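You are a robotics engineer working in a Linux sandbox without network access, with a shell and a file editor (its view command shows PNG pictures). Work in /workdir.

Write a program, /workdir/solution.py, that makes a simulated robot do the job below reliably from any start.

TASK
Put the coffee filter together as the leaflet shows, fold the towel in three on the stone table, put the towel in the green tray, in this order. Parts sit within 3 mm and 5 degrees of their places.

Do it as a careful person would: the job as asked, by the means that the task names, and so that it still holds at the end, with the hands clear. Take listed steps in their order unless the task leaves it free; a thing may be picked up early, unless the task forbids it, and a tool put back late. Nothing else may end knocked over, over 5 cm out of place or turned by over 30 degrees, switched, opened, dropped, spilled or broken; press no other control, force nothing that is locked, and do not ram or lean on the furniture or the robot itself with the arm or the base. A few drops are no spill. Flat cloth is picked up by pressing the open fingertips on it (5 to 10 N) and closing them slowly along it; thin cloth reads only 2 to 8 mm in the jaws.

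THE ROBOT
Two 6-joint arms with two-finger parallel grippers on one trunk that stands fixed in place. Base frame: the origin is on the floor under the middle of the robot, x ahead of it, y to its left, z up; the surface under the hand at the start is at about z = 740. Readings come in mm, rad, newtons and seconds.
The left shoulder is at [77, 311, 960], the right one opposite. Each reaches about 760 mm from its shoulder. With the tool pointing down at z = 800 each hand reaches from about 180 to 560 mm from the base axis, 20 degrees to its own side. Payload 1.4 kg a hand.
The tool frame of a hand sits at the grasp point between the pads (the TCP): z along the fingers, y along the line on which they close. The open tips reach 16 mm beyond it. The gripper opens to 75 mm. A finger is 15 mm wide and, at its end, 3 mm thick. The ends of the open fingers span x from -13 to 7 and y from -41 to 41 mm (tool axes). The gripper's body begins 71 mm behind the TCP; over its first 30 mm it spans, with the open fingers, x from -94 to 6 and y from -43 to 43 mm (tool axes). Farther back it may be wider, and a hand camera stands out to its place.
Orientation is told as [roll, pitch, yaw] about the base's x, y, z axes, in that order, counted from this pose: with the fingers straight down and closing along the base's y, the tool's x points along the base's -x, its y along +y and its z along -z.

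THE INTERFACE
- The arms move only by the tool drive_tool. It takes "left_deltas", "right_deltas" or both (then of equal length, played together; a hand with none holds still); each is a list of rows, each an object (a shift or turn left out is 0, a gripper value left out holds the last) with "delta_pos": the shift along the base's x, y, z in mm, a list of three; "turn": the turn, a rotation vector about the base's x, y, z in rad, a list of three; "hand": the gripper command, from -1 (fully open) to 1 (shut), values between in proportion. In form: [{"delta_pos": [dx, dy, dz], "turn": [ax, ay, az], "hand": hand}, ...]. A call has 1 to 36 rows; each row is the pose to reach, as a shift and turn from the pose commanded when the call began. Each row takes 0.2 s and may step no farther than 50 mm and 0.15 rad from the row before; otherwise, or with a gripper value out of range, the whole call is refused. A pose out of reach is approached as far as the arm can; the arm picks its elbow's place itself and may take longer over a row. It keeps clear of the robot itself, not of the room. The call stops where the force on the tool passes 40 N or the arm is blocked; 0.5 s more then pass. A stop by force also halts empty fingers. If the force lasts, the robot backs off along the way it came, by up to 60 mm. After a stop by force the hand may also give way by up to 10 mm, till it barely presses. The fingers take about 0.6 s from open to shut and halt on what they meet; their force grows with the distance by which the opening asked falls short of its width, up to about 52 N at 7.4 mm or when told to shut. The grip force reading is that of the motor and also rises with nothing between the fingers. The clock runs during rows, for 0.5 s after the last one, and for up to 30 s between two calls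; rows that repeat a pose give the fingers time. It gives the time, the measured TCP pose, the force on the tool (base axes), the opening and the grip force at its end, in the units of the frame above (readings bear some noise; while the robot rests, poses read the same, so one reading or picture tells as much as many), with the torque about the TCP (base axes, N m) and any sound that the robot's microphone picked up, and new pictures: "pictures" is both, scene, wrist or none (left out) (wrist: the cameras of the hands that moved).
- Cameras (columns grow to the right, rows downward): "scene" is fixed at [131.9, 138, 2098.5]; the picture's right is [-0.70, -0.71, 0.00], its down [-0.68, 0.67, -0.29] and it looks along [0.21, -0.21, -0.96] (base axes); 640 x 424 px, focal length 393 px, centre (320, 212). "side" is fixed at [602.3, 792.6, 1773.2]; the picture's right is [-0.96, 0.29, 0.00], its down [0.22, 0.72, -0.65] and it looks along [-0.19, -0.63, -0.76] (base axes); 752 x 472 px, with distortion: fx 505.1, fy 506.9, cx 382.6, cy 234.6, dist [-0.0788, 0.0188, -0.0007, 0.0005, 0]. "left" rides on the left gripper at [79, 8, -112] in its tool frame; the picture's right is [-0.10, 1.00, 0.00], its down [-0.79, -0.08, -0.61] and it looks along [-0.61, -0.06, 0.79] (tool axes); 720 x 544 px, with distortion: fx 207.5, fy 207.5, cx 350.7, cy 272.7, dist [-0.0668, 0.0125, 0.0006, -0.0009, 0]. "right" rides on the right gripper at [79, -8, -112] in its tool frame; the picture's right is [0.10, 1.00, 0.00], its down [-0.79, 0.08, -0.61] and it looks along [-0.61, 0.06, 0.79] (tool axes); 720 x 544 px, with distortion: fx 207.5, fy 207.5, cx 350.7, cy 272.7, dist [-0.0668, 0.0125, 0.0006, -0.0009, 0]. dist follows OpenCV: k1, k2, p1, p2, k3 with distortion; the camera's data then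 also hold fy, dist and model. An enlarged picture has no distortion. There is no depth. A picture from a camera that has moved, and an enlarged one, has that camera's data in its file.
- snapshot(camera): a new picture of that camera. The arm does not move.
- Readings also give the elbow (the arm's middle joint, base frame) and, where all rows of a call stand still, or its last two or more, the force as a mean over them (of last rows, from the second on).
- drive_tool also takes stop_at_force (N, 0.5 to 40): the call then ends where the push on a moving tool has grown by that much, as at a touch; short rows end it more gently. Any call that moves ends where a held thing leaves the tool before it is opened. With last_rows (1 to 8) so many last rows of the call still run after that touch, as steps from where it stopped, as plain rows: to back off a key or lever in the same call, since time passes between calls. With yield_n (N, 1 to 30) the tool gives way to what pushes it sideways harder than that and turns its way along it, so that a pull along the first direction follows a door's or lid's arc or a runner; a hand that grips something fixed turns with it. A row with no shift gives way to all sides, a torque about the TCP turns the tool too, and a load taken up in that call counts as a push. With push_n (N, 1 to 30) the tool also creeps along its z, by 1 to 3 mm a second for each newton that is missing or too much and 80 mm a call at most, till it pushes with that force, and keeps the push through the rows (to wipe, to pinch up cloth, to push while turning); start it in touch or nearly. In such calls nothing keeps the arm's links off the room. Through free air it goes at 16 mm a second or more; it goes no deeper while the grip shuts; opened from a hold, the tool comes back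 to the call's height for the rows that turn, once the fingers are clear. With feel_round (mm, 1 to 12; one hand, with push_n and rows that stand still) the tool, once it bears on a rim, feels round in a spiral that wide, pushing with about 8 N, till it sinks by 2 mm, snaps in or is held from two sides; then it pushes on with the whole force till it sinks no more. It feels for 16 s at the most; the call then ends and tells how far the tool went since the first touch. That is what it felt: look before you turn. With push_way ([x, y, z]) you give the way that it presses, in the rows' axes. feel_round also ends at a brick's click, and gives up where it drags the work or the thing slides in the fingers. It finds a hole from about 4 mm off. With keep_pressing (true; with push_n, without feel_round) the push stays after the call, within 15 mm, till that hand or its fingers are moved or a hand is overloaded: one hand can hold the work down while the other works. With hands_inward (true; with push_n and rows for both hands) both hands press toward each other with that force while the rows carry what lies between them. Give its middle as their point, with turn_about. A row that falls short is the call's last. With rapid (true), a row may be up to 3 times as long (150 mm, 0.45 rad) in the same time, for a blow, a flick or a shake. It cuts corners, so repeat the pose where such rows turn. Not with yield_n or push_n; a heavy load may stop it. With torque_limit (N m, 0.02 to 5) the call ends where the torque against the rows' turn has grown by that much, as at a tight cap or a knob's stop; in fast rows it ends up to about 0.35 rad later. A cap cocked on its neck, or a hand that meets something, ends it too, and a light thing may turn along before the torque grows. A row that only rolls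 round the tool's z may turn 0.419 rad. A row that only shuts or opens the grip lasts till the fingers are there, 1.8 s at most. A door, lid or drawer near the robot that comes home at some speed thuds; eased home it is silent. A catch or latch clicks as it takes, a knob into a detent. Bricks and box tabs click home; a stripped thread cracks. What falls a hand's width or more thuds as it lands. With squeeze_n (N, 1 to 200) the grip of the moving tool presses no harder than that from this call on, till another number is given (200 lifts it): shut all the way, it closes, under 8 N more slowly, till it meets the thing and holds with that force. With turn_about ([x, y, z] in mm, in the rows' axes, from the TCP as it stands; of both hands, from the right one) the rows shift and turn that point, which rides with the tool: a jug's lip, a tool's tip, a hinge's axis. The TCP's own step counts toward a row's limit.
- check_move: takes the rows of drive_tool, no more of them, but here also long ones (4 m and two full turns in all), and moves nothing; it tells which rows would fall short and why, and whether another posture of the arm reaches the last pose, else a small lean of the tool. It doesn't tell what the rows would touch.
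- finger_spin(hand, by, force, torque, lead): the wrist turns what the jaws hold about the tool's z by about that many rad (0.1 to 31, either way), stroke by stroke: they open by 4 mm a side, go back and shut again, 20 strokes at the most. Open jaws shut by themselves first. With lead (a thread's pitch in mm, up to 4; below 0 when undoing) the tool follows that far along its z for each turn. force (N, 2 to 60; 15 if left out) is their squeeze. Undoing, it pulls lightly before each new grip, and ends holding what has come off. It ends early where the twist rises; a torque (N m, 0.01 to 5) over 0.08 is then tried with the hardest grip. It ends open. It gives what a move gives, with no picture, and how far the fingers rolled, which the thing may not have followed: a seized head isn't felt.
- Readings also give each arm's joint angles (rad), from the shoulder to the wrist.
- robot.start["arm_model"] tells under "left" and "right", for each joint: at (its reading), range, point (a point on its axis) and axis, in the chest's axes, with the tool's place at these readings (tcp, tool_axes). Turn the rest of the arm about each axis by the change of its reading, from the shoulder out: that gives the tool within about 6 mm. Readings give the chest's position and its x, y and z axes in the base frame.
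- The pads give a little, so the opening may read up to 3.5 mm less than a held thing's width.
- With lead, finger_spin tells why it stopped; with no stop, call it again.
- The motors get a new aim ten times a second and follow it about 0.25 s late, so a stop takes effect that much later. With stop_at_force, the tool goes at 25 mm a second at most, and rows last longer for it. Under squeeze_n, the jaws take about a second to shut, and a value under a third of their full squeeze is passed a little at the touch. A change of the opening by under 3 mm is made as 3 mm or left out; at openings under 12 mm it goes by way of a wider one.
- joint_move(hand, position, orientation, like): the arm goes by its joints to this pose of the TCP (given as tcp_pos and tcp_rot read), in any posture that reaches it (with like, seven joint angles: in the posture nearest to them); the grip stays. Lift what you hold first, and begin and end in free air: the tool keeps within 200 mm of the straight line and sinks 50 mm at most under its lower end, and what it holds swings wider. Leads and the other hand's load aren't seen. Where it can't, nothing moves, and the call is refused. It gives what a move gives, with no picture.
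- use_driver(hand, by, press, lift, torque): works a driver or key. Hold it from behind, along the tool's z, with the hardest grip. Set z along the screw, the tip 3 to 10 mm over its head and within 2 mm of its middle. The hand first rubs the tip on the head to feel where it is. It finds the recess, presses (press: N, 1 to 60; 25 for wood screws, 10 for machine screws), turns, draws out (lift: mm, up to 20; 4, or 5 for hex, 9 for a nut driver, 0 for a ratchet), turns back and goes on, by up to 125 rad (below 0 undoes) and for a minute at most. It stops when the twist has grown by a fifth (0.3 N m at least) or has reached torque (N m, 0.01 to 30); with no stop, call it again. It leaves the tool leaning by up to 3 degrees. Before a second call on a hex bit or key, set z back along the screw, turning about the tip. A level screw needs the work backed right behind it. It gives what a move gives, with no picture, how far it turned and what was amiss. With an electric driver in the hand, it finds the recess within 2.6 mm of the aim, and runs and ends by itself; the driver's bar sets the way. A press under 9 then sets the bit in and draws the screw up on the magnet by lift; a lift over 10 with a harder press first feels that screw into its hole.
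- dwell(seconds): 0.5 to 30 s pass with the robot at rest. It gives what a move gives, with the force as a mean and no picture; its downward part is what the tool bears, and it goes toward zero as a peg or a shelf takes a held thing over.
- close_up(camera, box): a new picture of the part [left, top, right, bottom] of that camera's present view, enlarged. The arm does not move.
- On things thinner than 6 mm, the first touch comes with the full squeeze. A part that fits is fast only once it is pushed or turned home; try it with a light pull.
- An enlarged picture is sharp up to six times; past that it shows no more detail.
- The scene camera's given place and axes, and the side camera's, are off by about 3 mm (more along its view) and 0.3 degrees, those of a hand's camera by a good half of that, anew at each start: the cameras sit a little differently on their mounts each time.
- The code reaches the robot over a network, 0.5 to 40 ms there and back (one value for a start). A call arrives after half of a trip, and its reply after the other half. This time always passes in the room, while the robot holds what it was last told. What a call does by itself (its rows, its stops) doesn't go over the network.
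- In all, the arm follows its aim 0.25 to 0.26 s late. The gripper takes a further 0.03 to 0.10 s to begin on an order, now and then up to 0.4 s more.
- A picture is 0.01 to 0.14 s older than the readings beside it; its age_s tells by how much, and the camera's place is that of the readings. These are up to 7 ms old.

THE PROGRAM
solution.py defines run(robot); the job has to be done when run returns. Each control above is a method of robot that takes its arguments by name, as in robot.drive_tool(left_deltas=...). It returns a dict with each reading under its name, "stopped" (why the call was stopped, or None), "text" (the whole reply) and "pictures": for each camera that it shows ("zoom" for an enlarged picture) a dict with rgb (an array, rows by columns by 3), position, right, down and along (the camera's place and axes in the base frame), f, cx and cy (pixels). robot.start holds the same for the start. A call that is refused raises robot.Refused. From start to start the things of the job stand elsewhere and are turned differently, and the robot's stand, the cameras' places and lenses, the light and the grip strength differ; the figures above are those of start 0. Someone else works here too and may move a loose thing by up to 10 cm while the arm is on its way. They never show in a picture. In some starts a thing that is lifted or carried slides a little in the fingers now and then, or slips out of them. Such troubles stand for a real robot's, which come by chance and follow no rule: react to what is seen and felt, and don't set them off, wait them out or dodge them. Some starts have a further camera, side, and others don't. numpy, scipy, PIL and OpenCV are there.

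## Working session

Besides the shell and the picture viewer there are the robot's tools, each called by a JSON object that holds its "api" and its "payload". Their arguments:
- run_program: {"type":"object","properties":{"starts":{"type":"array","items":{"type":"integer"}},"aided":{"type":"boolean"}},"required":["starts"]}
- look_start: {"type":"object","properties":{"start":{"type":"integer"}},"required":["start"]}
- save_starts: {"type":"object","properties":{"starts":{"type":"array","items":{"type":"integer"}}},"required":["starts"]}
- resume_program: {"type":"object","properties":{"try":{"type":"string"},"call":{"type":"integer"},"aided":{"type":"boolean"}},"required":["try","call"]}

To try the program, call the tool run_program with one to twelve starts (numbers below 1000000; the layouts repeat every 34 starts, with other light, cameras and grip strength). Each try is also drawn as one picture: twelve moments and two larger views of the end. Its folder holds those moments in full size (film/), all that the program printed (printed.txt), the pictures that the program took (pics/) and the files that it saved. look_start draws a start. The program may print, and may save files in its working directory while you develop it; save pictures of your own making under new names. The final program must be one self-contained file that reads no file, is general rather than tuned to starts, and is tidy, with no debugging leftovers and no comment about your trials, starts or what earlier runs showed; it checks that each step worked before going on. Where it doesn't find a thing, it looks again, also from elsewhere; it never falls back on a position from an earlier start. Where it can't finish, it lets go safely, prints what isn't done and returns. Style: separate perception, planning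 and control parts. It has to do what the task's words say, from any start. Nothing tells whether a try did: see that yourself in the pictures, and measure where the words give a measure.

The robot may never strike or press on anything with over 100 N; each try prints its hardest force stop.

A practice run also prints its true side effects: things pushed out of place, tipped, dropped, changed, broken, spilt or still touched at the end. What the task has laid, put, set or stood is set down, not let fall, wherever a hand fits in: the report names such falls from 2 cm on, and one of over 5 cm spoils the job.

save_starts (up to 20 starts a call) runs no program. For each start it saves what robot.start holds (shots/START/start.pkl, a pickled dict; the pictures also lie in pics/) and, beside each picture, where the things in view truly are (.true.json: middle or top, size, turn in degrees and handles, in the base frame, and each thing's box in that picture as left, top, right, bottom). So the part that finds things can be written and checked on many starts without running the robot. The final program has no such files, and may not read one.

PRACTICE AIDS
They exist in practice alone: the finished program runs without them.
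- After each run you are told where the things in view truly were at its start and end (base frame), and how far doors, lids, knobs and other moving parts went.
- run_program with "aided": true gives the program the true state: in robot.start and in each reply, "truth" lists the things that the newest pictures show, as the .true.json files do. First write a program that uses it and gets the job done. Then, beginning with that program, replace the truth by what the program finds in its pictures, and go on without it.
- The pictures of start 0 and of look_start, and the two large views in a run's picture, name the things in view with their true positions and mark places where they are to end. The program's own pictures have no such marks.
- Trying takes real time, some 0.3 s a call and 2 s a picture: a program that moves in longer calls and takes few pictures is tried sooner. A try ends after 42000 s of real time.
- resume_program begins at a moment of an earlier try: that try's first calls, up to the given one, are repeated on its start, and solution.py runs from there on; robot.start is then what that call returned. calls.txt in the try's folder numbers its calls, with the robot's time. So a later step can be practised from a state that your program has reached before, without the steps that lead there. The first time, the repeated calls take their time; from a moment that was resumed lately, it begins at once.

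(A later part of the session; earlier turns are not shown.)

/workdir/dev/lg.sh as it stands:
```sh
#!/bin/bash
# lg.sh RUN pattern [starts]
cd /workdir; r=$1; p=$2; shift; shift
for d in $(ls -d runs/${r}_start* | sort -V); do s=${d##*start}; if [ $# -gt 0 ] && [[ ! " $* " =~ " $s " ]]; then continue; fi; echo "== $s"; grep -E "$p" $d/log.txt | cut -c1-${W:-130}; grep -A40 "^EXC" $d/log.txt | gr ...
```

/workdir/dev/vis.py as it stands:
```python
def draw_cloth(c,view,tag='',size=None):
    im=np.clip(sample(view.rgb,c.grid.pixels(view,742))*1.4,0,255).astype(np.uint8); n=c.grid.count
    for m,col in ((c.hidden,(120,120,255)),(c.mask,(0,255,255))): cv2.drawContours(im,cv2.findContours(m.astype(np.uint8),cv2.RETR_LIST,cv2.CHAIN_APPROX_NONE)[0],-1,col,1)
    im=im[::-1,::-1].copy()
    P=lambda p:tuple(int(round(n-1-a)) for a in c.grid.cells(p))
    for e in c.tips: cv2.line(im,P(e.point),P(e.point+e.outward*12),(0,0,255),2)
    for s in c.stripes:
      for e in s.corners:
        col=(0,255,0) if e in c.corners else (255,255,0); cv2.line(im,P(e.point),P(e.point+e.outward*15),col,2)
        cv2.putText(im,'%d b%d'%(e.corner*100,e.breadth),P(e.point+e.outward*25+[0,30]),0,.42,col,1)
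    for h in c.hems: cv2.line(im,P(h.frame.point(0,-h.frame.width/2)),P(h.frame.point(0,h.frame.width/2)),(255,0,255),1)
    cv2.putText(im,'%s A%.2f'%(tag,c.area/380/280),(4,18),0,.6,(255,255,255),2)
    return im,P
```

```bash
cd /workdir/dev; W=150 ./lg.sh 048 'TROUBLE|LOOK|PACKET|TRAY|SLIDE|DRAWN|FILTERFAIL|DONE|EXC|CHECKPOINT' 114 | head -120; cat tw.py
```

```text
== 114
CHECKPOINT cal 48
CHECKPOINT filter 236
LOOK #239 surv [[-11, -61, 1], [-33, -167, 1], [-22, -129, 24], [-31, 61, 1]] [124, 107, 45, 192] 0.21 809.0 hems [] 
LOOK #251 one_ [[-136, 68, 1], [-135, -76, 1], [-73, 126, 1], [-189, 143, 179]] [200, 145, 211, 213] 0.29 936.0 hems [] 
LOOK #265 both [[-58, -61, 1], [-278, -182, 41], [-153, 3, 3], [-240, 188, 37]] [311, 254, 227, 206] 0.43 806.0 hems [(280, 1, 0, 0)] 
LOOK #270 chan [[-57, -66, 1], [-279, -184, 47], [-155, -11, 8], [-269, 127, 1]] [287, 254, 215, 179] 0.46 801.0 hems [(280, 1, 0, 21)] 
LOOK #286 both [[-241, 119, 100], [-302, -121, 103], [-111, -185, 2], [-59, 90, 1]] [209, 248, 225, 281] 0.57 865.0 hems [(282, 2, 0, 1)] 
LOOK #298 surv [[-126, 96, 1], [-188, -164, 2], [-104, -199, 1], [-52, 56, 1]] [84, 268, 91, 261] 0.5 771.0 hems [(311, 2, 50, 2)] 
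LOOK #308 surv [[-65, 166, 1], [-93, -97, 2], [-7, -139, 2], [12, 131, 1]] [85, 265, 95, 272] 0.5 771.0 hems [(311, 2, 39, 2)] 
LOOK #322 both [[-23, 162, 1], [-48, -87, 1], [-275, -116, 107], [-262, 123, 110]] [264, 251, 252, 240] 0.73 859.0 hems [(284, 2, 20, 1)] 
LOOK #334 surv [[-9, 170, 1], [-51, -79, 1], [-108, -77, 6], [-142, 188, 1]] [134, 254, 57, 268] 0.64 758.0 hems [(285, 2, 19, 1), (294, 2, 20, 101)] 
LOOK #348 surv [[3, 149, 1], [-51, -96, 1], [-109, -88, 6], [-129, 177, 1]] [136, 252, 59, 267] 0.64 758.0 hems [(283, 2, 19, 1), (297, 2, 22, 101)] 
LOOK #367 fold [[146, 102, 123], [122, -108, 78], [-172, -134, 1], [-160, 140, 15]] [328, 217, 306, 275] 0.8 871.0 hems [(280, 1, 0, -2)] 
CHECKPOINT f_377 377
LOOK #380 survF [[-15, 99, 1], [-83, -143, 4], [-171, -167, 1], [-164, 113, 3]] [149, 252, 91, 280] 0.38 759.0 hems [(291, 2, 32, 1)] 
PACKET #380 t478 flaw 23 true [16 35 19 11] hems 252 280 290 x 152 out 317 at [ 77 258] z 4
SLIDE True 20.8 [-0.1 -0.4  0.4]
SLIDE True 20.8 [-0.4  0.4  2.4]
SLIDE True 2.6 [-5.3 -3.  -1.4]
TRAY #380-392 off [0 7] turn -1 z 751.0 True
CHECKPOINT f_393 393
LOOK #396 survF [[-16, 101, 1], [-85, -141, 4], [-172, -165, 1], [-165, 115, 3]] [149, 252, 91, 280] 0.38 759.0 hems [(293, 2, 33, 1)] 
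PACKET #396 t505 flaw 22 true [16 35 19 11] hems 252 280 291 x 150 out 166 at [ 74 178] z 4
DRAWN inset 41 [3.5, 2.6] True
CHECKPOINT f_412 412
LOOK #415 survF [[158, -4, 5], [99, -234, 6], [-22, -240, 18], [15, 36, 16]] [148, 236, 122, 280] 0.41 765.0 hems [(285, 2, 32, 0)] 
PACKET #415 t536 flaw 33 true [22 25  3  9] hems 236 280 304 x 161 out -4 at [-1  3] z 18
SLIDE True 19.8 [0.1 0.4 1.2]
SLIDE True 19.8 [-0.3  0.9  1.1]
SLIDE True 4.2 [-0.1  0.3 -3.8]
TRAY #415-427 off [-3  3] turn -1 z 751.0 True
LOOK #429 surv [[-29, -355, 5], [-263, -330, 6], [-289, -214, 21], [-8, -205, 15]] [150, 235, 119, 281] 0.4 767.0 hems [(292, 2, 39, -1)] 
LOOK #441 one_ [[-240, -189, 163], [-182, -55, 12], [-160, 60, 1], [-129, -96, 7]] [212, 210, 118, 159] 0.22 916.0 hems [] 
LOOK #457 both [[-271, -199, 56], [-136, -17, 24], [-226, 196, 8], [-83, 87, 10]] [346, 229, 232, 179] 0.39 796.0 hems [(280, 1, 115, -1)] 
LOOK #462 chan [[-291, -190, 20], [-131, 0, 22], [-228, 205, 11], [-81, 105, 11]] [363, 248, 227, 177] 0.46 793.0 hems [(280, 1, 7, 9)] 
LOOK #478 both [[-38, -80, 5], [-146, 165, 31], [-243, 121, 91], [-255, -122, 105]] [242, 269, 122, 244] 0.55 861.0 hems [(280, 2, 5, 2)] 
LOOK #490 surv [[-33, -74, 1], [-143, 171, 30], [-123, 127, 6], [-132, -143, 1]] [119, 271, 54, 271] 0.49 770.0 hems [(278, 2, 12, 1), (278, 2, 20, 1)
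LOOK #505 fold [[-235, -120, 404], [-237, 119, 429], [-299, 139, 40], [-277, -127, 34]] [372, 241, 394, 268] 0.14 1169.0 hems [] 
LOOK #511 both [[-277, -115, 118], [-272, 121, 143], [-7, 141, 1], [-16, -136, 1]] [287, 238, 300, 278] 0.72 883.0 hems [(281, 2, 0, 1)] 
LOOK #523 surv [[-146, -137, 4], [-127, 139, 23], [1, 142, 2], [-11, -136, 1]] [135, 278, 130, 279] 0.66 763.0 hems [(282, 2, 0, 1), (282, 2, 0, 86)] 
LOOK #541 fold [[-193, -164, 3], [-160, 85, 1], [118, 105, 131], [128, -131, 127]] [347, 252, 307, 237] 0.8 871.0 hems [(280, 1, 27, -2)] 
LOOK #547 both [[-24, -155, 1], [-47, 101, 23], [-273, 119, 127], [-266, -117, 121]] [273, 259, 248, 237] 0.72 867.0 hems [(284, 2, 22, 1)] 
LOOK #559 surv [[-4, -163, 1], [-53, 90, 23], [-94, 71, 12], [-146, -194, 1]] [145, 259, 46, 271] 0.64 763.0 hems [(286, 2, 21, 1), (300, 2, 19, 106)]
LOOK #569 surv [[33, -121, 1], [-20, 130, 23], [-72, 100, 11], [-109, -167, 1]] [150, 258, 61, 271] 0.63 763.0 hems [(283, 2, 0, 2), (305, 2, 24, 106)
LOOK #585 fold [[139, -135, 114], [145, 119, 144], [-176, 147, 1], [-184, -135, 6]] [341, 257, 353, 282] 0.86 884.0 hems [(280, 1, 0, -1)] 
CHECKPOINT f_595 595
LOOK #598 survF [[-67, -168, 10], [-31, 100, 19], [-175, 125, 1], [-184, -157, 1]] [117, 271, 146, 283] 0.37 759.0 hems [(292, 2, 10, 8)] 
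PACKET #598 t814 flaw 17 true [ 3 10 11  6] hems 271 283 295 x 145 out 332 at [ 62 267] z 19
SLIDE True 21.1 [-0.2  0.1  1.2]
SLIDE True 21.1 [-0.6  0.   1.6]
SLIDE True 2.9 [-4.4 -3.6 -0.1]
TRAY #598-611 off [-7  5] turn -1 z 751.0 True
CHECKPOINT f_612 612
LOOK #615 survF [[-69, -166, 10], [-33, 102, 19], [-177, 127, 1], [-186, -155, 1]] [117, 271, 146, 283] 0.37 759.0 hems [(292, 2, 10, 7)] 
PACKET #615 t842 flaw 19 true [ 3 10 11  6] hems 271 283 295 x 147 out 160 at [ 11 176] z 19
DRAWN inset 15 [1.9, 2.9] True
CHECKPOINT f_631 631
LOOK #634 survF [[116, -213, 14], [154, 57, 20], [-47, 58, 19], [-1, -205, 7]] [118, 274, 201, 268] 0.42 775.0 hems [(284, 2, 0, 1), (292, 2, 51, -2)]
PACKET #634 t872 flaw 69 true [ 3 36 38 12] hems 274 268 285 x 198 out 23 at [-17  18] z 20
SLIDE True 20.2 [ 0.1 -0.4  1.7]
SLIDE True 20.2 [-1.  -1.3  1.2]
SLIDE True 4.2 [-1.8 -1.6 -0.5]
TRAY #634-647 off [-5  1] turn -1 z 751.0 True
LOOK #649 surv [[-314, -364, 9], [-44, -359, 20], [-72, -185, 53], [-324, -243, 5]] [122, 270, 179, 262] 0.4 793.0 hems [(280, 2, 0, 0)] 
LOOK #665 one_ [[-199, 43, 1], [-242, -178, 3], [-101, -75, 18], [-175, 103, 16]] [66, 226, 175, 192] 0.32 792.0 hems [] 
LOOK #680 one_ [[-129, 6, 1], [9, -91, 8], [-118, 28, 19], [-203, 177, 10]] [186, 170, 175, 171] 0.42 787.0 hems [] 
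LOOK #692 one_ [[-147, -84, 1], [-209, -170, 146], [-186, -82, 1], [-197, 57, 21]] [152, 179, 170, 142] 0.27 899.0 hems [] 
LOOK #706 both [[-148, 26, 32], [-246, -160, 49], [-103, 45, 1], [-226, 161, 61]] [158, 210, 254, 178] 0.42 810.0 hems [(280, 1, 38, 1)] 
LOOK #712 chan [[-137, 33, 23], [-264, -112, 5], [-112, 49, 1], [-234, 187, 58]] [184, 194, 222, 192] 0.4 808.0 hems [] 
LOOK #724 one_ [[-116, 90, 3], [-134, -79, 18], [-106, 45, 1], [-166, 208, 10]] [128, 170, 128, 173] 0.3 791.0 hems [] 
LOOK #738 one_ [[-146, -112, 1], [-242, -190, 14], [-112, 67, 1], [-174, 105, 5]] [219, 124, 289, 72] 0.34 794.0 hems [] 
LOOK #753 one_ [[-73, 29, 1], [-95, -117, 16], [-117, 39, 3], [-196, 203, 1]] [213, 148, 159, 181] 0.37 777.0 hems [] 
LOOK #768 one_ [[-143, -137, 1], [-233, -177, 11], [-89, 45, 2], [-180, 136, 2]] [276, 98, 265, 128] 0.37 794.0 hems [] 
LOOK #783 one_ [[-44, 18, 1], [-18, -130, 12], [-90, 66, 6], [-197, 158, 1]] [207, 151, 209, 140] 0.36 785.0 hems [] 
LOOK #795 one_ [[-174, -167, 1], [-222, -183, 182], [-126, -65, 2], [-236, 48, 2]] [224, 188, 236, 158] 0.25 939.0 hems [] 
LOOK #808 both [[-93, -58, 6], [-271, -165, 47], [-91, 75, 1], [-257, 168, 47]] [283, 211, 303, 196] 0.44 804.0 hems [(280, 1, 33, 0)] 
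LOOK #814 chan [[-83, -90, 4], [-273, -173, 51], [-107, 67, 1], [-275, 135, 26]] [297, 212, 297, 183] 0.49 805.0 hems [] 
LOOK #829 both [[-256, 103, 120], [-289, -98, 113], [-51, -188, 1], [-21, 73, 1]] [265, 204, 278, 263] 0.61 869.0 hems [(265, 2, 25, 5)] 
LOOK #841 surv [[-89, 54, 10], [-167, -151, 17], [-52, -187, 1], [-28, 66, 1]] [63, 220, 121, 255] 0.5 779.0 hems [(255, 2, 32, 10), (251, 2, 40, 106)
LOOK #852 surv [[-81, 115, 11], [-101, -106, 16], [29, -114, 1], [-30, 120, 1]] [52, 222, 131, 242] 0.51 776.0 hems [(260, 2, 25, 6), (255, 2, 39, 106
LOOK #868 fold [[-181, 148, 1], [-157, -103, 13], [141, -117, 119], [120, 101, 107]] [323, 253, 317, 220] 0.82 873.0 hems [(280, 1, 0, -3)] 
CHECKPOINT f_878 878
LOOK #881 survF [[-199, 162, 1], [-134, -77, 3], [-34, -69, 14], [-91, 171, 14]] [108, 248, 100, 247] 0.35 776.0 hems [(289, 2, 21, 5)] 
PACKET #881 t1345 flaw 20 true [11 28 13 26] hems 248 247 291 x 142 out 381 at [ 75 323] z 14
TRAY #881-882 off [-253  295] turn 83 z 751.0 False
LOOK #884 surv [[-199, 162, 1], [-134, -77, 3], [-34, -69, 14], [-91, 171, 14]] [108, 248, 100, 247] 0.35 776.0 hems [(289, 2, 22, 5)] 
LOOK #893 surv [[-173, 99, 1], [-94, -143, 9], [4, -128, 21], [-60, 106, 16]] [113, 255, 100, 243] 0.33 775.0 hems [(276, 2, 32, 11)] 
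LOOK #906 both [[-173, -58, 7], [-306, -120, 81], [-252, -97, 124], [-284, 105, 105]] [221, 163, 72, 205] 0.25 880.0 hems [] 
LOOK #913 chan [[-173, -56, 8], [-313, -134, 11], [-208, -79, 2], [-286, 104, 110]] [221, 160, 118, 227] 0.27 869.0 hems [] 
LOOK #931 both [[-257, -153, 61], [-93, -110, 11], [-206, 10, 1], [-261, 159, 39]] [314, 176, 165, 163] 0.46 801.0 hems [] 
LOOK #937 chan [[-262, -163, 62], [-93, -110, 11], [-204, 6, 1], [-262, 144, 2]] [314, 183, 161, 149] 0.49 802.0 hems [] 
LOOK #953 both [[-282, -112, 126], [-274, 121, 122], [-60, 61, 1], [-135, -182, 14]] [197, 233, 252, 254] 0.53 866.0 hems [] 
LOOK #966 one_ [[-160, 68, 6], [-194, 145, 211], [-80, -19, 12], [-101, -77, 10]] [157, 221, 282, 60] 0.29 951.0 hems [] 
LOOK #981 both [[-79, -8, 5], [-249, 192, 50], [-100, -94, 7], [-245, -194, 63]] [256, 267, 325, 185] 0.49 807.0 hems [(280, 1, 54, 5), (280, 1, 83, 0
LOOK #986 chan [[-77, 13, 5], [-250, 200, 51], [-103, -96, 6], [-256, -186, 17]] [268, 259, 334, 177] 0.52 791.0 hems [] 
LOOK #1001 both [[-274, -126, 118], [-275, 129, 123], [17, 83, 7], [-41, -179, 24]] [256, 256, 318, 269] 0.75 863.0 hems [(282, 2, 28, 1)] 
LOOK #1013 surv [[-140, -146, 11], [-144, 116, 26], [23, 81, 7], [-44, -181, 22]] [102, 263, 172, 271] 0.66 766.0 hems [(284, 2, 27, 1), (296, 2, 14, 
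LOOK #1027 surv [[-103, -113, 12], [-163, 136, 26], [0, 137, 6], [-2, -124, 22]] [102, 257, 164, 262] 0.65 766.0 hems [(279, 2, 37, 2), (291, 2, 12, 8
LOOK #1040 both [[20, -98, 8], [-20, 158, 22], [-253, 121, 111], [-283, -113, 123]] [325, 260, 251, 237] 0.73 867.0 hems [(284, 2, 19, 0)] 
LOOK #1052 surv [[20, -98, 8], [-20, 160, 21], [-131, 141, 4], [-132, -115, 17]] [154, 262, 114, 257] 0.66 761.0 hems [(284, 2, 16, 1), (284, 2, 15, 7
LOOK #1068 fold [[124, -119, 122], [118, 98, 130], [-181, 148, 6], [-142, -100, 1]] [294, 218, 328, 252] 0.79 889.0 hems [(280, 1, 0, -3)] 
CHECKPOINT f_1078 1078
EXC Traceback (most recent call last):
    spy=Spy(robot); _job(spy); print('DONE t%d towel %d'%(spy.t,spy.t-DEV.get('t0',0)))
run>run>run>run>from_table>dev_sv>    if self.rig.robot.t>DEV.get('limit',1e9): raise SystemError('time')>SystemError: time>
exec(open('/workdir/dev/vis.py').read())
DEV={}
def posts_from_truth(B):
    T=B.rig.robot.truth; B.posts=[(*(np.array(T[n]['centre'])+toff(B))[:2],32.,895. if 'cup' in n else 825.) for n in T if 'filter' in n and 'board' not in n and 'leaflet' not in n]
def tcorners(J): return np.array(J.rig.robot.truth['towel']['own_corners'])+toff(J.bench)
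def put(im,txt): cv2.putText(im,txt,(4,432),0,.8,(0,0,0),4); cv2.putText(im,txt,(4,432),0,.8,(255,255,255),2)
_look=TowelJob.look
def dev_look(self,camera,*a,**k):
    c=_look(self,camera,*a,**k); spy=self.rig.robot; v=self.rig.true_view(camera,View(spy.last['pictures']['zoom'])); t=spy.truth['towel']; C=tcorners(self); tag=sys._getframe(1).f_code.co_name.replace('from_','')[:4]+'F'*bool(self.folded)+'H'*bool(self.by_hem)
    im,P0=draw_cloth(c,v,''); f=441/len(im); im=cv2.resize(im,(441,441)); P=lambda p:tuple(int(a*f) for a in P0(p))
    put(im,'%d #%d %s o%.2f'%(start_no(),spy.n,tag,t['lies_open']))
    for i,p in enumerate(C): cv2.putText(im,str(i),P(p),0,.7,(255,0,255),2)
    TowelJob.im=(im,P,'top_%03d.png'%spy.n); cv2.imwrite(TowelJob.im[2],im[...,::-1])
    print('LOOK #%d'%spy.n,tag,np.c_[self.planner.lane.local(C),C[:,2]-740].astype(int).tolist(),[int(norm(C[i]-C[i-1])) for i in range(4)],t['lies_open'],t['top_z'],'hems',[(int(h.frame.width),len(h.corners),int(h.flaw),int(h.overhang)) for h in c.hems],{k:v for k,v in t.items() if k not in('name','centre','corners','own_corners','lies_open','top_z','box')} or '')
    pickle.dump((v,t,self.bench.slabs,toff(self.bench),c.grid.origin,c.grid.count,self.bench.table_colours[camera],self.planner.lane,tag,np.packbits(c.hidden)),open('look_%03d.pkl'%spy.n,'wb'))
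    return c
TowelJob.look=dev_look
_pinch=ClothHands.pinch
def dev_pinch(self,pinches):
    if hasattr(TowelJob,'im'):
        im,P,f=TowelJob.im
        for h,p in pinches.items():
            d=left_of(heading(p.yaw))*p.width/2; cv2.line(im,P(p.xy-d),P(p.xy+d),(0,0,0),3); cv2.putText(im,h[0].upper(),P(p.xy+d),0,.8,(0,0,0),2)
        cv2.imwrite(f,im[...,::-1])
    held=_pinch(self,pinches)
    for h,p in pinches.items():
        print('PINCH #%d'%self.rig.robot.n,h,'flat' if p.edge.flat else 'end' if p.edge.body is not None else 'tip','V%s b%d w%d'%(getattr(p.edge,'v','-'),p.edge.breadth,p.width),'op',self.arms[h].opening,'tilt %.2f'%np.arccos(-self.arms[h].aim[1][2,2]),'err',np.r_[(self.tip(h)[:2]-p.xy-p.sweep)@np.c_[heading(p.yaw),left_of(heading(p.yaw))],self.tip(h)[2]-740])
        if DEV.get('shots') and p.edge.flat: shot(self.bench,self,h,'',45)
    return held
ClothHands.pinch=dev_pinch
def side_top(J,tag,P=None,rad=330):
    B=J.bench; B.rig.rest(); side_view(B.rig.robot,at(J.planner.lane.point(-90,0),930) if P is None else P,rad); im=B.rig.robot.last['pictures']['zoom']['rgb']; w=im.shape[1]; im=cv2.resize(im[:,w//2-236:w//2+236],(441,441))
    im=np.clip(im*1.3,0,255).astype(np.uint8); put(im,'%d #%d %s'%(start_no(),B.rig.robot.n,tag)); cv2.imwrite('top_%03d.png'%B.rig.robot.n,im[...,::-1])
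def holds(J):
    C=tcorners(J); return {h:(int(np.linalg.norm(C-J.hands.tip(h),axis=1).argmin()),int(np.linalg.norm(C-J.hands.tip(h),axis=1).min()),J.rig.arms[h].opening) for h in J.hands.holding(SIDES)}
_hl=hang_length
def hang_length(view,tip,table):
    L=_hl(view,tip,table); J=DEV['J']; C=tcorners(J); print('HANG #%d est %d true %d'%(J.rig.robot.n,L,tip[2]-C[:,2].min()),holds(J))
    pickle.dump((view,tip,table,C),open('hang_%03d.pkl'%J.rig.robot.n,'wb')); return L
_spread=TowelJob.stretch
def dev_spread(self,*q):
    a=self.span; DEV['T']=[]; s=_spread(self,*q); self.rig.picture('scene'); print('SPREAD #%d'%self.rig.robot.n,int(a),int(self.span),holds(self),DEV['T'][-2:],'hang',int(self.hands.tip('left')[2]-tcorners(self)[:,2].min()),'of',int(self.hands.tip('left')[2]-740)); return s
TowelJob.stretch=dev_spread
_ten=ClothHands.tension
def dev_ten(self):
    t=_ten(self); DEV['T'].append((int(self.span()),round(float(t),1))); return t
ClothHands.tension=dev_ten
_press=ClothHands.press
def dev_press(self,w,sh,sq):
    if sq>20: print('STIFF',{h:self.arms[h].opening for h in w})
    _press(self,w,sh,sq)
ClothHands.press=dev_press
_pd=TowelJob.put_down
def dev_pd(self):
    import traceback; e=sys.exc_info(); spy=self.rig.robot
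    print('TROUBLE #%d'%spy.n,e[1],'>'.join(f.name for f in traceback.extract_tb(e[2]) if 'dev_' not in f.name))
    self.rig.robot=None; pickle.dump(self,open('trouble_%03d.pkl'%spy.n,'wb')); self.rig.robot=spy; _pd(self)
TowelJob.put_down=dev_pd
_sv=TowelJob.survey
def dev_sv(self):
    self.bench.park()
    if self.folded: checkpoint(self,self.rig,'f_%d'%(self.rig.robot.n+1))
    if self.rig.robot.t>DEV.get('limit',1e9): raise SystemError('time')
    return _sv(self)
TowelJob.survey=dev_sv
for _n in ('from_one_hand','from_both_hands'):
    def _w(f):
        def dev_g(J):
            if J.rig.robot.t>DEV.get('limit',1e9)+60: raise SystemError('time')
            return f(J)
        return dev_g
    setattr(TowelJob,_n,_w(getattr(TowelJob,_n)))
def true_err(C):
    best=None
    for m in (1,-1):
        I=np.array([(0,140*m),(0,-140*m),(THIRD,-140*m),(THIRD,140*m)],float); I-=I.mean(0); X=C[:,:2]-C[:,:2].mean(0)
        a=np.arctan2(np.sum(I[:,0]*X[:,1]-I[:,1]*X[:,0]),np.sum(I*X)); e=np.linalg.norm(I@rotation([0,0,a])[:2,:2].T-X,axis=1)
        if best is None or e.max()<best.max(): best=e
    return best
_flaw=Cloth.fold_flaw
def dev_flaw(self):
    J=DEV['J']; f=_flaw(self); b=self.box(); C=tcorners(J); t=J.bench.slab('tray')
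    print('PACKET #%d t%d flaw %.0f true'%(J.rig.robot.n,J.rig.robot.t,f),true_err(C).astype(int),'hems %d %d'%(norm(C[0]-C[1]),norm(C[2]-C[3])),'%d x %d'%(b.length,b.width),'out %d'%t.distance(self.points).max(),'at',t.local(b.middle).astype(int),'z',int(C[:,2].max()-740)); return f
Cloth.fold_flaw=dev_flaw
_so=ClothHands.smooth_out
def dev_so(self,*a):
    J=DEV['J']; C=tcorners(J); op=[self.arms[h].opening for h in SIDES]; sp=self.span(); _so(self,*a); self.rig.picture('scene'); D=tcorners(J); i=min((0,2),key=lambda i:norm(D[i]+D[i+1]-self.tip('left')-self.tip('right')))
    print('WIPE #%d'%self.rig.robot.n,sys._getframe(1).f_code.co_name,op,'span %d hem before %d after %d z'%(sp,norm(C[i]-C[i+1]),norm(D[i]-D[i+1])),(D[i:i+2,2]-740).astype(int))
ClothHands.smooth_out=dev_so
_st=TowelJob.slide_tray
def dev_st(self,goal):
    spy=self.rig.robot; n=spy.n; ok=_st(self,goal); self.bench.park(); self.rig.picture('scene'); t=spy.truth['green tray']
    c=np.array(t['centre'])+toff(self.bench); print('TRAY #%d-%d'%(n,spy.n),'off',goal.local(c).astype(int),'turn %.0f'%np.degrees(wrap(np.radians(t['yaw']+90)-goal.angle,np.pi)),'z',t['centre'][2],ok); return ok
TowelJob.slide_tray=dev_st
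_carry=ClothHands.carry
def dev_carry(self,ways,*a,**k):
    r=_carry(self,ways,*a,**k); f=sys._getframe(1).f_code.co_name
    if f=='into_tray': side_top(DEV['J'],'drawn',self.tip('left')/2+self.tip('right')/2-[40,0,0],210); print('DRAWN inset %d'%DEV.get('inset',-1),[self.arms[h].opening for h in SIDES],r)
    if f=='slide': print('SLIDE',r,self.arms['right'].opening,self.arms['right'].force)
    return r
ClothHands.carry=dev_carry
_di=TowelPlanner.draw_in
def dev_di(self,packet,inset): DEV['inset']=inset; return _di(self,packet,inset)
TowelPlanner.draw_in=dev_di
```

```bash
cd /workdir; cat src/fc_plan_tray.py; sed -n 1,162p src/d_room.py
```

```text
# ======================================================================== planning: the tray

class TrayErrand:
    """The tray's trip round the far right corner of the folded towel to just beyond it, and home again.

    Only there do both hands reach it. The right hand slides it by its left rim, which comes to face the towel.
    """

    GAP = 28.0

    def __init__(self, tray, packet):
        self.home = Rect(tray.middle, packet.angle - np.pi / 2 + wrap(tray.angle - packet.angle + np.pi / 2, np.pi),
                         *TRAY_SIZE)
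        self.pivot = packet.point(-packet.length / 2, -packet.width / 2)

    def dock(self, packet, room):
        """The tray's place beyond the towel, nearer to it or shifted to the right as far as the room asks."""
        docks = [Rect(packet.point(-aside, -(packet.width + TRAY_SIZE[1]) / 2 - gap), packet.angle, *TRAY_SIZE)
                 for aside in range(0, 81, 10) for gap in (self.GAP, self.GAP - 8)]
        return max(docks, key=lambda dock: min(room.tray_space(dock.outline()).min(), 18))

    def courses(self, tray, goal):
        """Series of places that lead the tray to a goal; they differ in how far back it is kept while it turns.

        A place is told by the tray's angle and by where the towel's corner lies in the tray's frame.
        """
        mean, beside = self.home.angle + np.pi / 4, TRAY_SIZE[1] / 2 + self.GAP
        start = Rect(tray.middle, mean + wrap(tray.angle - mean, np.pi), *TRAY_SIZE)
        first, last = ((place.angle, *place.local(self.pivot)) for place in (start, goal))
        across, sense = max(first, last), 1 if last > first else -1
        turns = [[(mean, along, beside)] for along in (0, 30, -30, 60, -60, 90)]
        turns += [[(mean, half, beside), (across[0], full, across[2])][::sense]
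                  for half, full in ((30, 0), (90, 90), (130, 130))]
        for stops in turns if abs(goal.angle - start.angle) > 0.6 else [[]]:
            legs = [np.linspace(a, b, 5)[1:] for a, b in zip([first] + stops, stops + [last])]
            yield [Rect(Rect(self.pivot, angle, 0, 0).point(-along, -aside), angle, *TRAY_SIZE)
                   for angle, along, aside in np.concatenate([[first]] + legs)]

    def way(self, planner, goal):
        """The stances of the hand that slides the tray to a goal with the least tilt, or None."""
        room, choices = planner.room, []
        for course in self.courses(room.tray, goal):
            space = room.tray_space(np.array([place.outline() for place in course[2:-1]])).min()
            for grip in (0, -40, -80, 40, -120) if space > 0 else ():
                way = [stance(place.point(grip, TRAY_SIZE[1] / 2 - 1.5), TRAY_FLOOR_Z + 6, place.angle) for place in course]
                route = Route(room, planner.arms, {"right": way}, np.inf)
                if route.lack <= 0:
                    choices.append((abs(route.tilts["right"]).max() + abs(grip) / 300 - min(space, 45) / 100, way))
        for _, way in sorted(choices, key=by_worth):
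            if planner.fits({"right": [at_height(way[0], TRAVEL_Z)] + way}, 60.0):
                return way
        return None


def lies_at(place, goal, tolerance):
    """Whether a rectangle stands within so many mm of another all round."""
    return goal.distance(place.corners()).max() < tolerance


# ======================================================================== perception: the room

def soft(x):
    """0 below -0.5, 1 above 0.5 and a ramp between."""
    return np.clip(x + 0.5, 0, 1)


def disc(radius):
    return cv2.getStructuringElement(cv2.MORPH_ELLIPSE, (2 * int(radius) + 1,) * 2)


def blobs(mask):
    """The connected parts of a mask, the largest first."""
    count, labels, stats, _ = cv2.connectedComponentsWithStats(mask.astype(np.uint8))
    return [labels == i for i in sorted(range(1, count), key=lambda i: -stats[i, cv2.CC_STAT_AREA])[:12]]


def table_colour(view):
    """The colour of the bare table in a picture: that of the brighter half of the work area."""
    grid = Grid((430, -100), 260, 12)
    pixels = grid.pixels(view, TABLE_Z)
    colours = sample(cv2.GaussianBlur(view.rgb, (0, 0), 1.5), pixels)[pixels[..., 0] >= 0].astype(float) + 1
    if len(colours) < 20:
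        colours = view.rgb[::8, ::8].reshape(-1, 3).astype(float) + 1
    return np.median(colours[colours[:, 1] >= np.median(colours[:, 1])], axis=0)


class Colours:
    """What each pixel looks like, judged against the table's colour."""

    def __init__(self, view, table=None, blur=0.8):
        table = table_colour(view) if table is None else table
        self.relative = cv2.GaussianBlur(view.rgb.astype(np.float32), (0, 0), blur) / table.astype(np.float32)
        log = np.log(self.relative + 0.03)
        self.red, self.blue, self.light = log[..., 0] - log[..., 1], log[..., 2] - log[..., 1], log[..., 1]
        self.table = (soft((0.10 - abs(self.red)) / 0.08) * soft((0.13 - abs(self.blue)) / 0.08)
                      * soft((self.light + 0.8) / 0.3))
        self.tray = soft((-self.red - 0.25) / 0.4)
        self.board = soft((self.red - 0.12) / 0.16) * soft((-self.light - 0.15) / 0.3)


SLABS = {"tray": (TRAY_SIZE, TRAY_RIM_Z, 25.0), "board": (BOARD_SIZE, BOARD_Z, 8.0)}


def slab_outline(name, place, eye):
    """Points on the straight edges that bound the tray or the board as seen from eye.

    Gives them in the slab's own frame, with the edges' outward normals.
    """
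    (length, width), top, corner = SLABS[name]
    eye = Rect(place[:2], place[2], length, width).local(eye)
    points, normals = [], []
    for normal, reach, span in (((1, 0), length, width), ((-1, 0), length, width),
                                ((0, 1), width, length), ((0, -1), width, length)):
        normal = np.array(normal, float)
        z = TABLE_Z + 0.5 if eye @ normal > reach / 2 else top - 0.5
        for s in np.arange(corner - span / 2, span / 2 - corner, 8.0):
            points.append(at(normal * reach / 2 + left_of(normal) * s, z))
            normals.append(at(normal, 0))
    return np.array(points), np.array(normals)


def placed(points, place):
    return points @ rotation([0, 0, place[2]]).T + at(place, 0)


def match_outline(view, colours, name, place, search):
    """Where a slab's edges show near their expected places: own points, pixels, pixel normals."""
    own, normals = slab_outline(name, place, view.position)
    points = placed(own, place)
    seen = view.sees(points, 6) & (abs(np.linalg.norm(view.project(points) - view.centre, axis=1))
                                   < 1.7 * view.focal[0])
    own, normals, points = own[seen], normals[seen], points[seen]
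    if not len(own):
        return own, np.zeros((0, 2)), np.zeros((0, 2))
    pixels = view.project(points)
    along = view.project(placed(own + np.cross(UP, normals), place)) - pixels
    across = np.c_[-along[:, 1], along[:, 0]] / np.linalg.norm(along, axis=1, keepdims=True)
    across *= np.sign(np.sum((view.project(placed(own + normals, place)) - pixels) * across, 1))[:, None]
    span, offsets = 10, np.arange(-search - 5, search + 5.1, 0.5)
    lines = pixels[:, None] + across[:, None] * offsets[None, :, None]
    slab = np.cumsum(sample(getattr(colours, name), lines), 1) / span
    table = np.cumsum(sample(colours.table, lines), 1) / span
    score = ((2 * slab[:, span:-span] - slab[:, :-2 * span] - slab[:, 2 * span:])
             * (table[:, 2 * span:] - table[:, span:-span] > 0.25))
    good, best = score.max(1) > 0.4, score.argmax(1) + span
    tint = sample(colours.relative[..., 0] - colours.relative[..., 1], lines) * (1 if name == "board" else -1)
    near = best[:, None] + np.arange(-5, 6)
    drop = np.maximum(-np.take_along_axis(np.diff(tint, axis=1), near, 1), 0) ** 2 + 1e-9
    shift = np.sum(drop * (offsets[near] + 0.25), 1) / drop.sum(1)
    return own[good], (pixels + across * shift[:, None])[good], across[good]


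def outline_error(view, place, match):
    own, pixels, across = match
    return np.sum((view.project(placed(own, place)) - pixels) * across, 1)


def find_slab(view, name):
    """The place (x, y, direction) of the tray or the board in a picture from above, or None."""
    (length, width), top, _ = SLABS[name]
    colours, grid = Colours(view), Grid((430, -100), 560, 5)
    pixels = grid.pixels(view, top)
    slab, table = sample(getattr(colours, name), pixels), sample(colours.table, pixels)
    reach = int(length / 2 + 50) // grid.step
    local = np.stack(np.meshgrid(*[np.arange(-reach, reach + 1)] * 2), -1)[..., ::-1] * grid.step
    best, place = 0.0, None
    for angle in np.radians(np.arange(-90, 90, 4)):
        distance = Rect((0, 0), angle, length, width).distance(local)
        inside, around = (distance < 0).astype(np.float32), ((distance > 4) & (distance < 30)).astype(np.float32)
        score = (cv2.filter2D(slab - 0.5 * table, -1, inside / inside.sum(), borderType=cv2.BORDER_CONSTANT)
                 + cv2.filter2D(0.5 * table - slab, -1, around / around.sum(), borderType=cv2.BORDER_CONSTANT))
        _, value, _, cell = cv2.minMaxLoc(score)
        if value > best:
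            best, place = value, np.r_[grid.world(cell), angle]
    if best < 0.45:
        return None
    for search in (8, 4, 3):
        match = match_outline(view, colours, name, place, search)
        if len(match[0]) < 20:
            return None
        place = fit(lambda x: outline_error(view, x, match), place, place, [10, 10, 0.1], 1.0)
    return place


def calibrate(kinematics, scene_views, hand_shots, places):
    """Both arms' errors and the scene camera's error, from views of the tray and the board.

    hand_shots are (view, side, joint readings, lean); places are the slabs' rough places.
    Also gives the slabs' places and the misfit of each camera's edge points.
    """
    names = list(places)
    cameras = ["scene"] * len(scene_views) + [side for _, side, _, _ in hand_shots]
    colours = [Colours(view) for view in scene_views + [shot[0] for shot in hand_shots]]
    mean = np.r_[ArmErrors.MEAN, ArmErrors.MEAN, np.zeros(9), np.concatenate([places[name] for name in names])]
    spread = np.r_[ArmErrors.SPREAD, ArmErrors.SPREAD, 3, 3, 5, [0.005] * 3, [0.5] * 3, [30, 30, 0.1] * len(names)]

    def unpack(x):
        arms = {side: ArmErrors(kinematics[side], x[8 * i:8 * i + 8]) for i, side in enumerate(SIDES)}
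        views = ([correct_scene(view, x[16:22]) for view in scene_views]
                 + [arms[side].correct(view, q, lean) for view, side, q, lean in hand_shots])
        return arms, views, dict(zip(names, x[25:].reshape(-1, 3)))

    def errors(x):
        _, views, slabs = unpack(x)
        edge_bias = dict(zip(SIDES + ("scene",), x[22:25]))
        return [np.concatenate([outline_error(view, slabs[name], match[name]) for name in names]) - edge_bias[camera]
                for view, match, camera in zip(views, matches, cameras)]

    x = mean
    for search, scale in ((40, 16.0), (25, 8.0), (12, 4.0), (6, 2.5), (4, 2.0)):
        _, views, slabs = unpack(x)
        matches = [{name: match_outline(view, tint, name, slabs[name], 5 if camera == "scene" else search)
                    for name in names} for view, tint, camera in zip(views, colours, cameras)]
        weights = [3.0 if camera == "scene" else 1.0 for camera in cameras]
        x = fit(lambda x: np.concatenate([w * e for w, e in zip(weights, errors(x))]), x, mean, spread / 2, scale, 3)
    misfit = {camera: np.abs(np.concatenate([e for e, c in zip(errors(x), cameras) if c == camera]))
              for camera in set(cameras)}
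    arms, _, slabs = unpack(x)
    return arms, x[16:22], slabs, misfit
```

```bash
cd /workdir/dev; W=150 ./lg.sh 048 'TROUBLE|PACKET|DRAWN|FILTERFAIL|DONE' 119 135 136; python3 pick.py 048 4 330 114:396,415,615,634 2>&1 | tail -3; ls ../runs/048_start114/top_* | tr '\n' ' ' | sed 's/[^ ]*top_//g'; cat pick.py
```

```text
== 119
PACKET #362 t415 flaw 12 true [ 9 20 16  6] hems 268 282 295 x 140 out 433 at [-13 371] z 7
PACKET #378 t442 flaw 12 true [ 9 20 16  6] hems 268 282 295 x 140 out 161 at [ -6 180] z 7
DRAWN inset 29 [1.8, 3.2] True
PACKET #397 t478 flaw 124 true [76 31 36 77] hems 268 259 291 x 252 out 85 at [-16  52] z 26
PACKET #498 t656 flaw 4 true [1 1 1 1] hems 281 280 289 x 130 out 394 at [ -6 338] z 19
PACKET #515 t684 flaw 4 true [1 1 1 1] hems 281 280 289 x 130 out 152 at [ -4 176] z 19
DRAWN inset 17 [3.2, 3.1] True
PACKET #534 t720 flaw 3 true [6 3 4 4] hems 283 277 286 x 130 out -3 at [-11 -13] z 26
PACKET #555 t757 flaw 5 true [6 3 4 4] hems 283 276 286 x 130 out -5 at [-10 -11] z 24
DONE t762 towel 488
== 135
PACKET #347 t401 flaw 18 true [ 4 24 12 14] hems 267 269 294 x 135 out 387 at [  7 328] z 16
PACKET #364 t428 flaw 18 true [ 4 24 12 14] hems 267 269 294 x 133 out 162 at [  0 185] z 16
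DRAWN inset 18 [2.9, 2.6] True
PACKET #382 t457 flaw 12 true [11 18  9 12] hems 277 271 288 x 140 out -8 at [-7 -7] z 20
PACKET #403 t491 flaw 11 true [11 18  9 11] hems 276 271 290 x 139 out -8 at [-5 -6] z 19
DONE t497 towel 270
== 136
PACKET #640 t829 flaw 6 true [2 2 1 2] hems 278 281 289 x 135 out 420 at [ 81 365] z 12
PACKET #657 t857 flaw 6 true [2 2 1 2] hems 278 281 289 x 135 out 162 at [  0 185] z 12
DRAWN inset 22 [2.6, 2.6] True
PACKET #676 t886 flaw 21 true [1 3 3 2] hems 280 276 283 x 149 out -11 at [8 3] z 19
PACKET #693 t914 flaw 21 true [2 2 2 3] hems 280 276 282 x 150 out -10 at [7 4] z 19
DONE t921 towel 259
1001.png 1013.png 1027.png 1040.png 1052.png 1068.png 239.png 251.png 265.png 270.png 286.png 298.png 308.png 322.png 334.png 348.png 367.png 380.png 396.png 403.png 415.png 429.png 441.png 457.png 462.png 478.png 490.png 505.png 511.png 523.png 541.png 547.png 559.png 569.png 585.png 598.png 615.png 622.png 634.png 649.png 665.png 680.png 692.png 706.png 712.png 724.png 738.png 753.png 768.png 783.png 795.png 808.png 814.png 829.png 841.png 852.png 868.png 881.png 884.png 893.png 906.png 913.png 931.png 937.png 953.png 966.png 981.png 986.png import sys,cv2,numpy as np,glob
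run,cols,W=sys.argv[1],int(sys.argv[2]),int(sys.argv[3]); ims=[]
for a in sys.argv[4:]:
    s,ns=a.split(':')
    for f in (sorted(glob.glob(f'/workdir/runs/{run}_start{s}/top_*.png')) if ns=='*' else [f'/workdir/runs/{run}_start{s}/top_%03d.png'%int(n) for n in ns.split(',')]): ims.append(cv2.resize(cv2.imread(f),(W,W),interpolation=cv2.INTER_AREA))
ims+=[ims[0]*0]*(-len(ims)%cols); cv2.imwrite('/workdir/dev/m.png',np.vstack([np.hstack(ims[i:i+cols]) for i in range(0,len(ims),cols)]))
```

```bash
cd /workdir; cat src/k_cloth.py; sed -n '/def forward_lays/,$p' src/fb_plan_towel.py
```

```text
# ======================================================================== control: cloth

class ClothHands:
    """Pinching and carrying cloth."""

    WIDE = 45.0

    def __init__(self, bench):
        self.bench, self.rig, self.arms = bench, bench.rig, bench.rig.arms

    def tip(self, side):
        position, axes = self.arms[side].pose
        return position + axes @ FINGERTIP

    def stance(self, side):
        roll, _, yaw = angles_of(self.arms[side].aim[1])
        return stance(self.tip(side), self.tip(side)[2], yaw, roll)

    def raised(self, side, z):
        """The hand's stance, at this height if that is higher."""
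        return at_height(self.stance(side), max(self.tip(side)[2], z))

    def span(self):
        return norm(self.tip("left") - self.tip("right"))

    def tension(self):
        """The pull between the hands, as the swing joints feel it, which have the least friction."""
        swings = {side: left_of(heading(arm.kinematics.bearing(self.tip(side)))) for side, arm in self.arms.items()}
        shares = np.array([swings[side] @ unit(self.tip(OTHER[side]) - self.tip(side))[:2] for side in SIDES])
        return shares @ [swings[side] @ self.arms[side].force[:2] for side in SIDES] / (shares @ shares)

    def holding(self, sides=SIDES):
        return [side for side in sides if 0.25 < self.arms[side].opening < 28]

    def hold_layers(self):
        """Whether both hands hold more than one layer."""
        return min(arm.opening for arm in self.arms.values()) > 2.15

    def carry(self, ways, step=40.0, openings=None, best_tilt=0.1, **options):
        """Follow the ways, also after the cloth has slipped; tells whether the hands got to the ends."""
        route = Route(self.bench.room, self.arms, ways, step, best_tilt)
        if route.lack > Route.MARGIN:
            raise Failure("there is no clear way for the hands")
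        paths = route.paths(openings)
        for _ in range(4):
            if self.rig.play(paths, **options):
                return True
            if self.rig.stopped or not self.rig.cut_short:
                break
            gaps = sum(np.linalg.norm([p for p, _, _ in path] - self.arms[side].pose[0], axis=1)
                       for side, path in paths.items())
            paths = {side: path[int(gaps.argmin()):] for side, path in paths.items()}
        return False

    def press(self, widths, shifts, squeeze):
        """Press the fingertips down while the fingers go through these openings."""
        for _ in range(4):
            self.rig.stand(widths, shifts, push_n=7.0, push_way=[0, 0, -1], squeeze_n=squeeze)
            if not self.rig.cut_short:
                break
            widths, shifts = {side: [0.0, 0.0] for side in widths}, None

    def close(self, pinches):
        """Close the fingers slowly along the cloth, and harder where it has not yet folded up between them."""
        self.rig.settle({side: self.arms[side].aim for side in pinches}, 2.0, 1)
        shares = np.r_[np.zeros(8), np.linspace(0, 1, 8)]
        self.press({side: pinch.width * (1 - shares) for side, pinch in pinches.items()},
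                   {side: np.outer(np.r_[shares[1:], 1], at(pinch.sweep, 0)) for side, pinch in pinches.items()}, 15.0)
        stiff = [side for side, pinch in pinches.items() if self.arms[side].opening > 8 or pinch.edge.layers > 1]
        if stiff:
            self.press({side: [0.0] * 2 for side in stiff}, None, 32.0)

    def pinch(self, pinches):
        """Make the pinches; gives the hands that then hold cloth."""
        if not self.carry({side: pinch.way() for side, pinch in pinches.items()}, (45.0, 40.0, 14.0),
                          {side: pinch.width for side, pinch in pinches.items()}):
            self.rig.stand({side: [self.WIDE] for side in pinches})
            return []
        self.close(pinches)
        return self.holding(pinches)

    def open_empty(self):
        """Open the hands that are shut on nothing, or on too little to be felt."""
        sides = [side for side in SIDES if self.arms[side].opening <= 0.25]
        if sides:
            self.rig.stand({side: [self.WIDE] * 2 for side in sides})

    def smooth_out(self, floor=TABLE_Z):
        """Loosen both grips and wipe outward over the edges, as far as there is room, so that the cloth unrolls."""
        apart, ways = unit((self.tip("left") - self.tip("right"))[:2]), {}
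        for side, arm in self.arms.items():
            here = self.stance(side)
            points = here[:2] + np.outer(np.arange(12, 58), arm.sign * apart)
            reach = np.argmax(np.r_[self.bench.room.finger_space(points), -1] < 0)
            ways[side] = [stance(here[:2] + arm.sign * min(out, reach) * apart, floor + height, *here[3:])
                          for out, height in ((4, 8), (38, 8), (45, 30))]
        self.rig.stand({side: [max(arm.opening + 8, 14.0)] * 2 for side, arm in self.arms.items()})
        self.carry(ways, 12.0)
        self.let_go(SIDES, 22.0)

    def slide(self, way):
        """Take the tray by its rim with the right hand, slide it along a way and let go."""
        arm, width = self.arms["right"], 20.0
        self.carry({"right": [at_height(way[0], z) for z in (TRAVEL_Z, TRAY_RIM_Z + 12)]}, (45.0, 35.0), {"right": width})
        self.rig.settle({"right": arm.aim}, 1.5, 2)
        try:
            if self.carry({"right": way[:1]}, 10.0, stop_at_force=14.0):
                self.rig.stand({"right": [0.0] * 2}, squeeze_n=35.0)
                self.carry({"right": [at_height(place, place[2] + 2) for place in way]}, 25.0)
        finally:
            self.let_go(["right"], width)

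    def let_go(self, sides, width=WIDE):
        """Open the fingers so far, draw them up and open them wide."""
        self.rig.stand({side: [width] * 2 for side in sides})
        ways = {side: [self.raised(side, z) for z in (self.tip(side)[2] + 25, TRAVEL_Z)] for side in sides}
        self.rig.play(Route(self.bench.room, self.arms, ways, (15.0, 45.0)).paths())
        if width < self.WIDE:
            self.rig.stand({side: [self.WIDE] * 2 for side in sides})
    def forward_lays(self, span):
        """Ways that lay the towel away from the robot, hanging by a short edge."""
        for length, near in itertools.product((360, 330, 300), range(-300, -149, 20)):
            yield self.abreast([(near, 0, HEM_HANG_Z + 15, span), (near + length, 0, TABLE_Z + 110, span)])

    @staticmethod
    def zigzag(hem, span):
        """The ways that fold the towel back to its near hem and forward again, a third each time."""
        frame = Rect(hem.frame.middle, hem.frame.angle + np.pi, 0, 0)
        places = (THIRD + 10, 228), (-5, 105), (35, 85), (80, 42), (THIRD - Pinch.INSET, 12)
        return {side: [stance(frame.point(along, sign * span / 2), TABLE_Z + height, wrap(frame.angle))
                       for along, height in places] for side, sign in zip(SIDES, (1, -1))}

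    def leans(self, stances):
        """Ways in which the hands keep their holds but lean and turn outward, to leave room between them."""
        for leans in itertools.product((0.45, 0.25, 0.0), (-0.45, -0.25, 0.0)):
            yield {side: [np.r_[stances[side][:3], self.lane.angle + lean, -lean]] for side, lean in zip(SIDES, leans)}

    def lookouts(self, side, xy):
        """Places from which a free hand sees the table round a point."""
        arm = self.arms[side]
        for aside, back in ((40, 0), (80, 20), (120, 50), (160, 90), (200, 130)):
            spot = xy + arm.sign * aside * self.lane.across - back * heading(arm.kinematics.bearing(xy))
            yield self.through(side, [(spot, TRAVEL_Z)])

    def asides(self, side):
        """Places over the robot's stand where a hand is swung outward, farther out of the scene camera's view."""
        arm = self.arms[side]
        return (self.through(side, [(arm.kinematics.base + 135 * heading(arm.sign * swing), TABLE_Z + 280)])
                for swing in (1.4, 1.1, 0.8, 0.25))

    def tail_line(self, side):
        """Where one hand can let the towel hang, and where to it then draws it, away from the other hand."""
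        arm, lines = self.arms[side], []
        for along, aside, angle in itertools.product(range(-160, 41, 40), range(-150, 61, 30), np.arange(1.4, 3, 0.25)):
            first = self.lane.point(along, arm.sign * aside)
            last = first + 285 * heading(self.lane.angle + arm.sign * angle)
            points = np.linspace(first, last, 7)
            space = min(self.room.floor_space(points[:5]).min() + 20, self.room.post_space(points).min() - 50,
                        -self.room.table.distance(last) - 10)
            reach = max(norm(first - self.arms[OTHER[side]].kinematics.base), norm(first - arm.kinematics.base) - 90)
            lines.append((2 * min(space, 100) - max(reach - 470, 0) - 20 * abs(angle - 2.1), first, last))
        for _, first, last in sorted(lines, key=by_worth, reverse=True)[:80]:
            if self.fits(self.through(side, [(first, CORNER_HANG_Z), (last, TABLE_Z + 250), (last, TABLE_Z + 30)])):
                return first, last
        raise Failure("there is no room to draw the towel out")

    def next_pinch(self, cloth, stances, ages):
        """With the towel laid out from both hands: the hand that is to take a new corner and its pinch, or None.

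        Best is a corner of the upper layer that shares a short edge with the one in the other hand.
        A hold that has come to nothing several times may be on several layers, and is given up.
        """
        def worth(choice):
            side, edge = choice
            way = stances[OTHER[side]][:2] - edge.point
            partners = unit(way) @ edge.outward < -0.85 and abs(norm(way) - TOWEL_WIDTH + 50) < 70
            return partners + edge.corner + 2 * uncovered[edge] + 0.1 * ages[side] + norm(way) / 800

        uncovered = {edge: cloth.uncovered(edge) for edge in cloth.corners
                     if min(norm(edge.point - hold[:2]) for hold in stances.values()) > 100}
        sides = [side for side in SIDES if ages[OTHER[side]] < max(3, ages[side] + 1)]
        for side, edge in sorted(itertools.product(sides, uncovered), key=worth, reverse=True):
            pinch = self.pinch_at(side, edge, stances[OTHER[side]])
            if pinch:
                return side, pinch
        return None

    def packet(self, cloth):
        """The rectangle of the folded towel, with its length pointing left and its width toward the robot."""
        box = cloth.box()
        return Rect(box.middle, self.lane.angle + np.pi / 2 + wrap(box.angle - self.lane.angle - np.pi / 2, np.pi),
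                    box.length, box.width)

    @staticmethod
    def grip_inset(cloth, packet):
        """How far in from the far side of the folded towel the fingers cover both the lower fold and the upper hem."""
        stripe = max(cloth.stripes, key=lambda stripe: stripe.length)
        hem = packet.width / 2 + packet.local(stripe.middle)[1] - STRIPE_INSET
        fold = 0 if hem > 6 else max(1.2 * (packet.width - THIRD - 2), 0)
        return max(fold + 15, hem + 9)

    def draw_in(self, packet, inset):
        """The pinches at the far corners of the folded towel, and the ways that draw it over the rim into the tray.

        The bottom layer hangs on the fold that is held, and nothing leaves the ground by more than the rim needs.
        """
        tray = self.room.tray
        tray = Rect(tray.middle, packet.angle + wrap(tray.angle - packet.angle, np.pi), *TRAY_SIZE)
        edges = {side: Edge(packet.point(arm.sign * packet.length / 2, inset - packet.width / 2), arm.sign * packet.along,
                            layers=3) for side, arm in self.arms.items()}
        pinches, ways = self.side_pinches(edges, packet.angle - np.pi / 2), {}
        for side, pinch in pinches.items():
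            first = pinch.xy + pinch.sweep + 8 * edges[side].outward
            last = tray.point(packet.local(first)[0], packet.local(edges[side].point)[1] - 9)
            ways[side] = [stance(first + share * (last - first), TABLE_Z + height, pinch.yaw, (1 - share) * pinch.roll)
                          for share, height in ((0.04, 40), (0.25, 54), (0.75, 48), (1.0, 16))]
        return pinches, ways
```

```bash
cd /workdir/dev; ls ../runs/048_start119/top_3[6-9]*; python3 pick.py 048 4 380 114:380,396,403,415,598,615,622,634 119:362,378,385,397
```

```text
../runs/048_start119/top_362.png
../runs/048_start119/top_378.png
../runs/048_start119/top_385.png
../runs/048_start119/top_397.png
```

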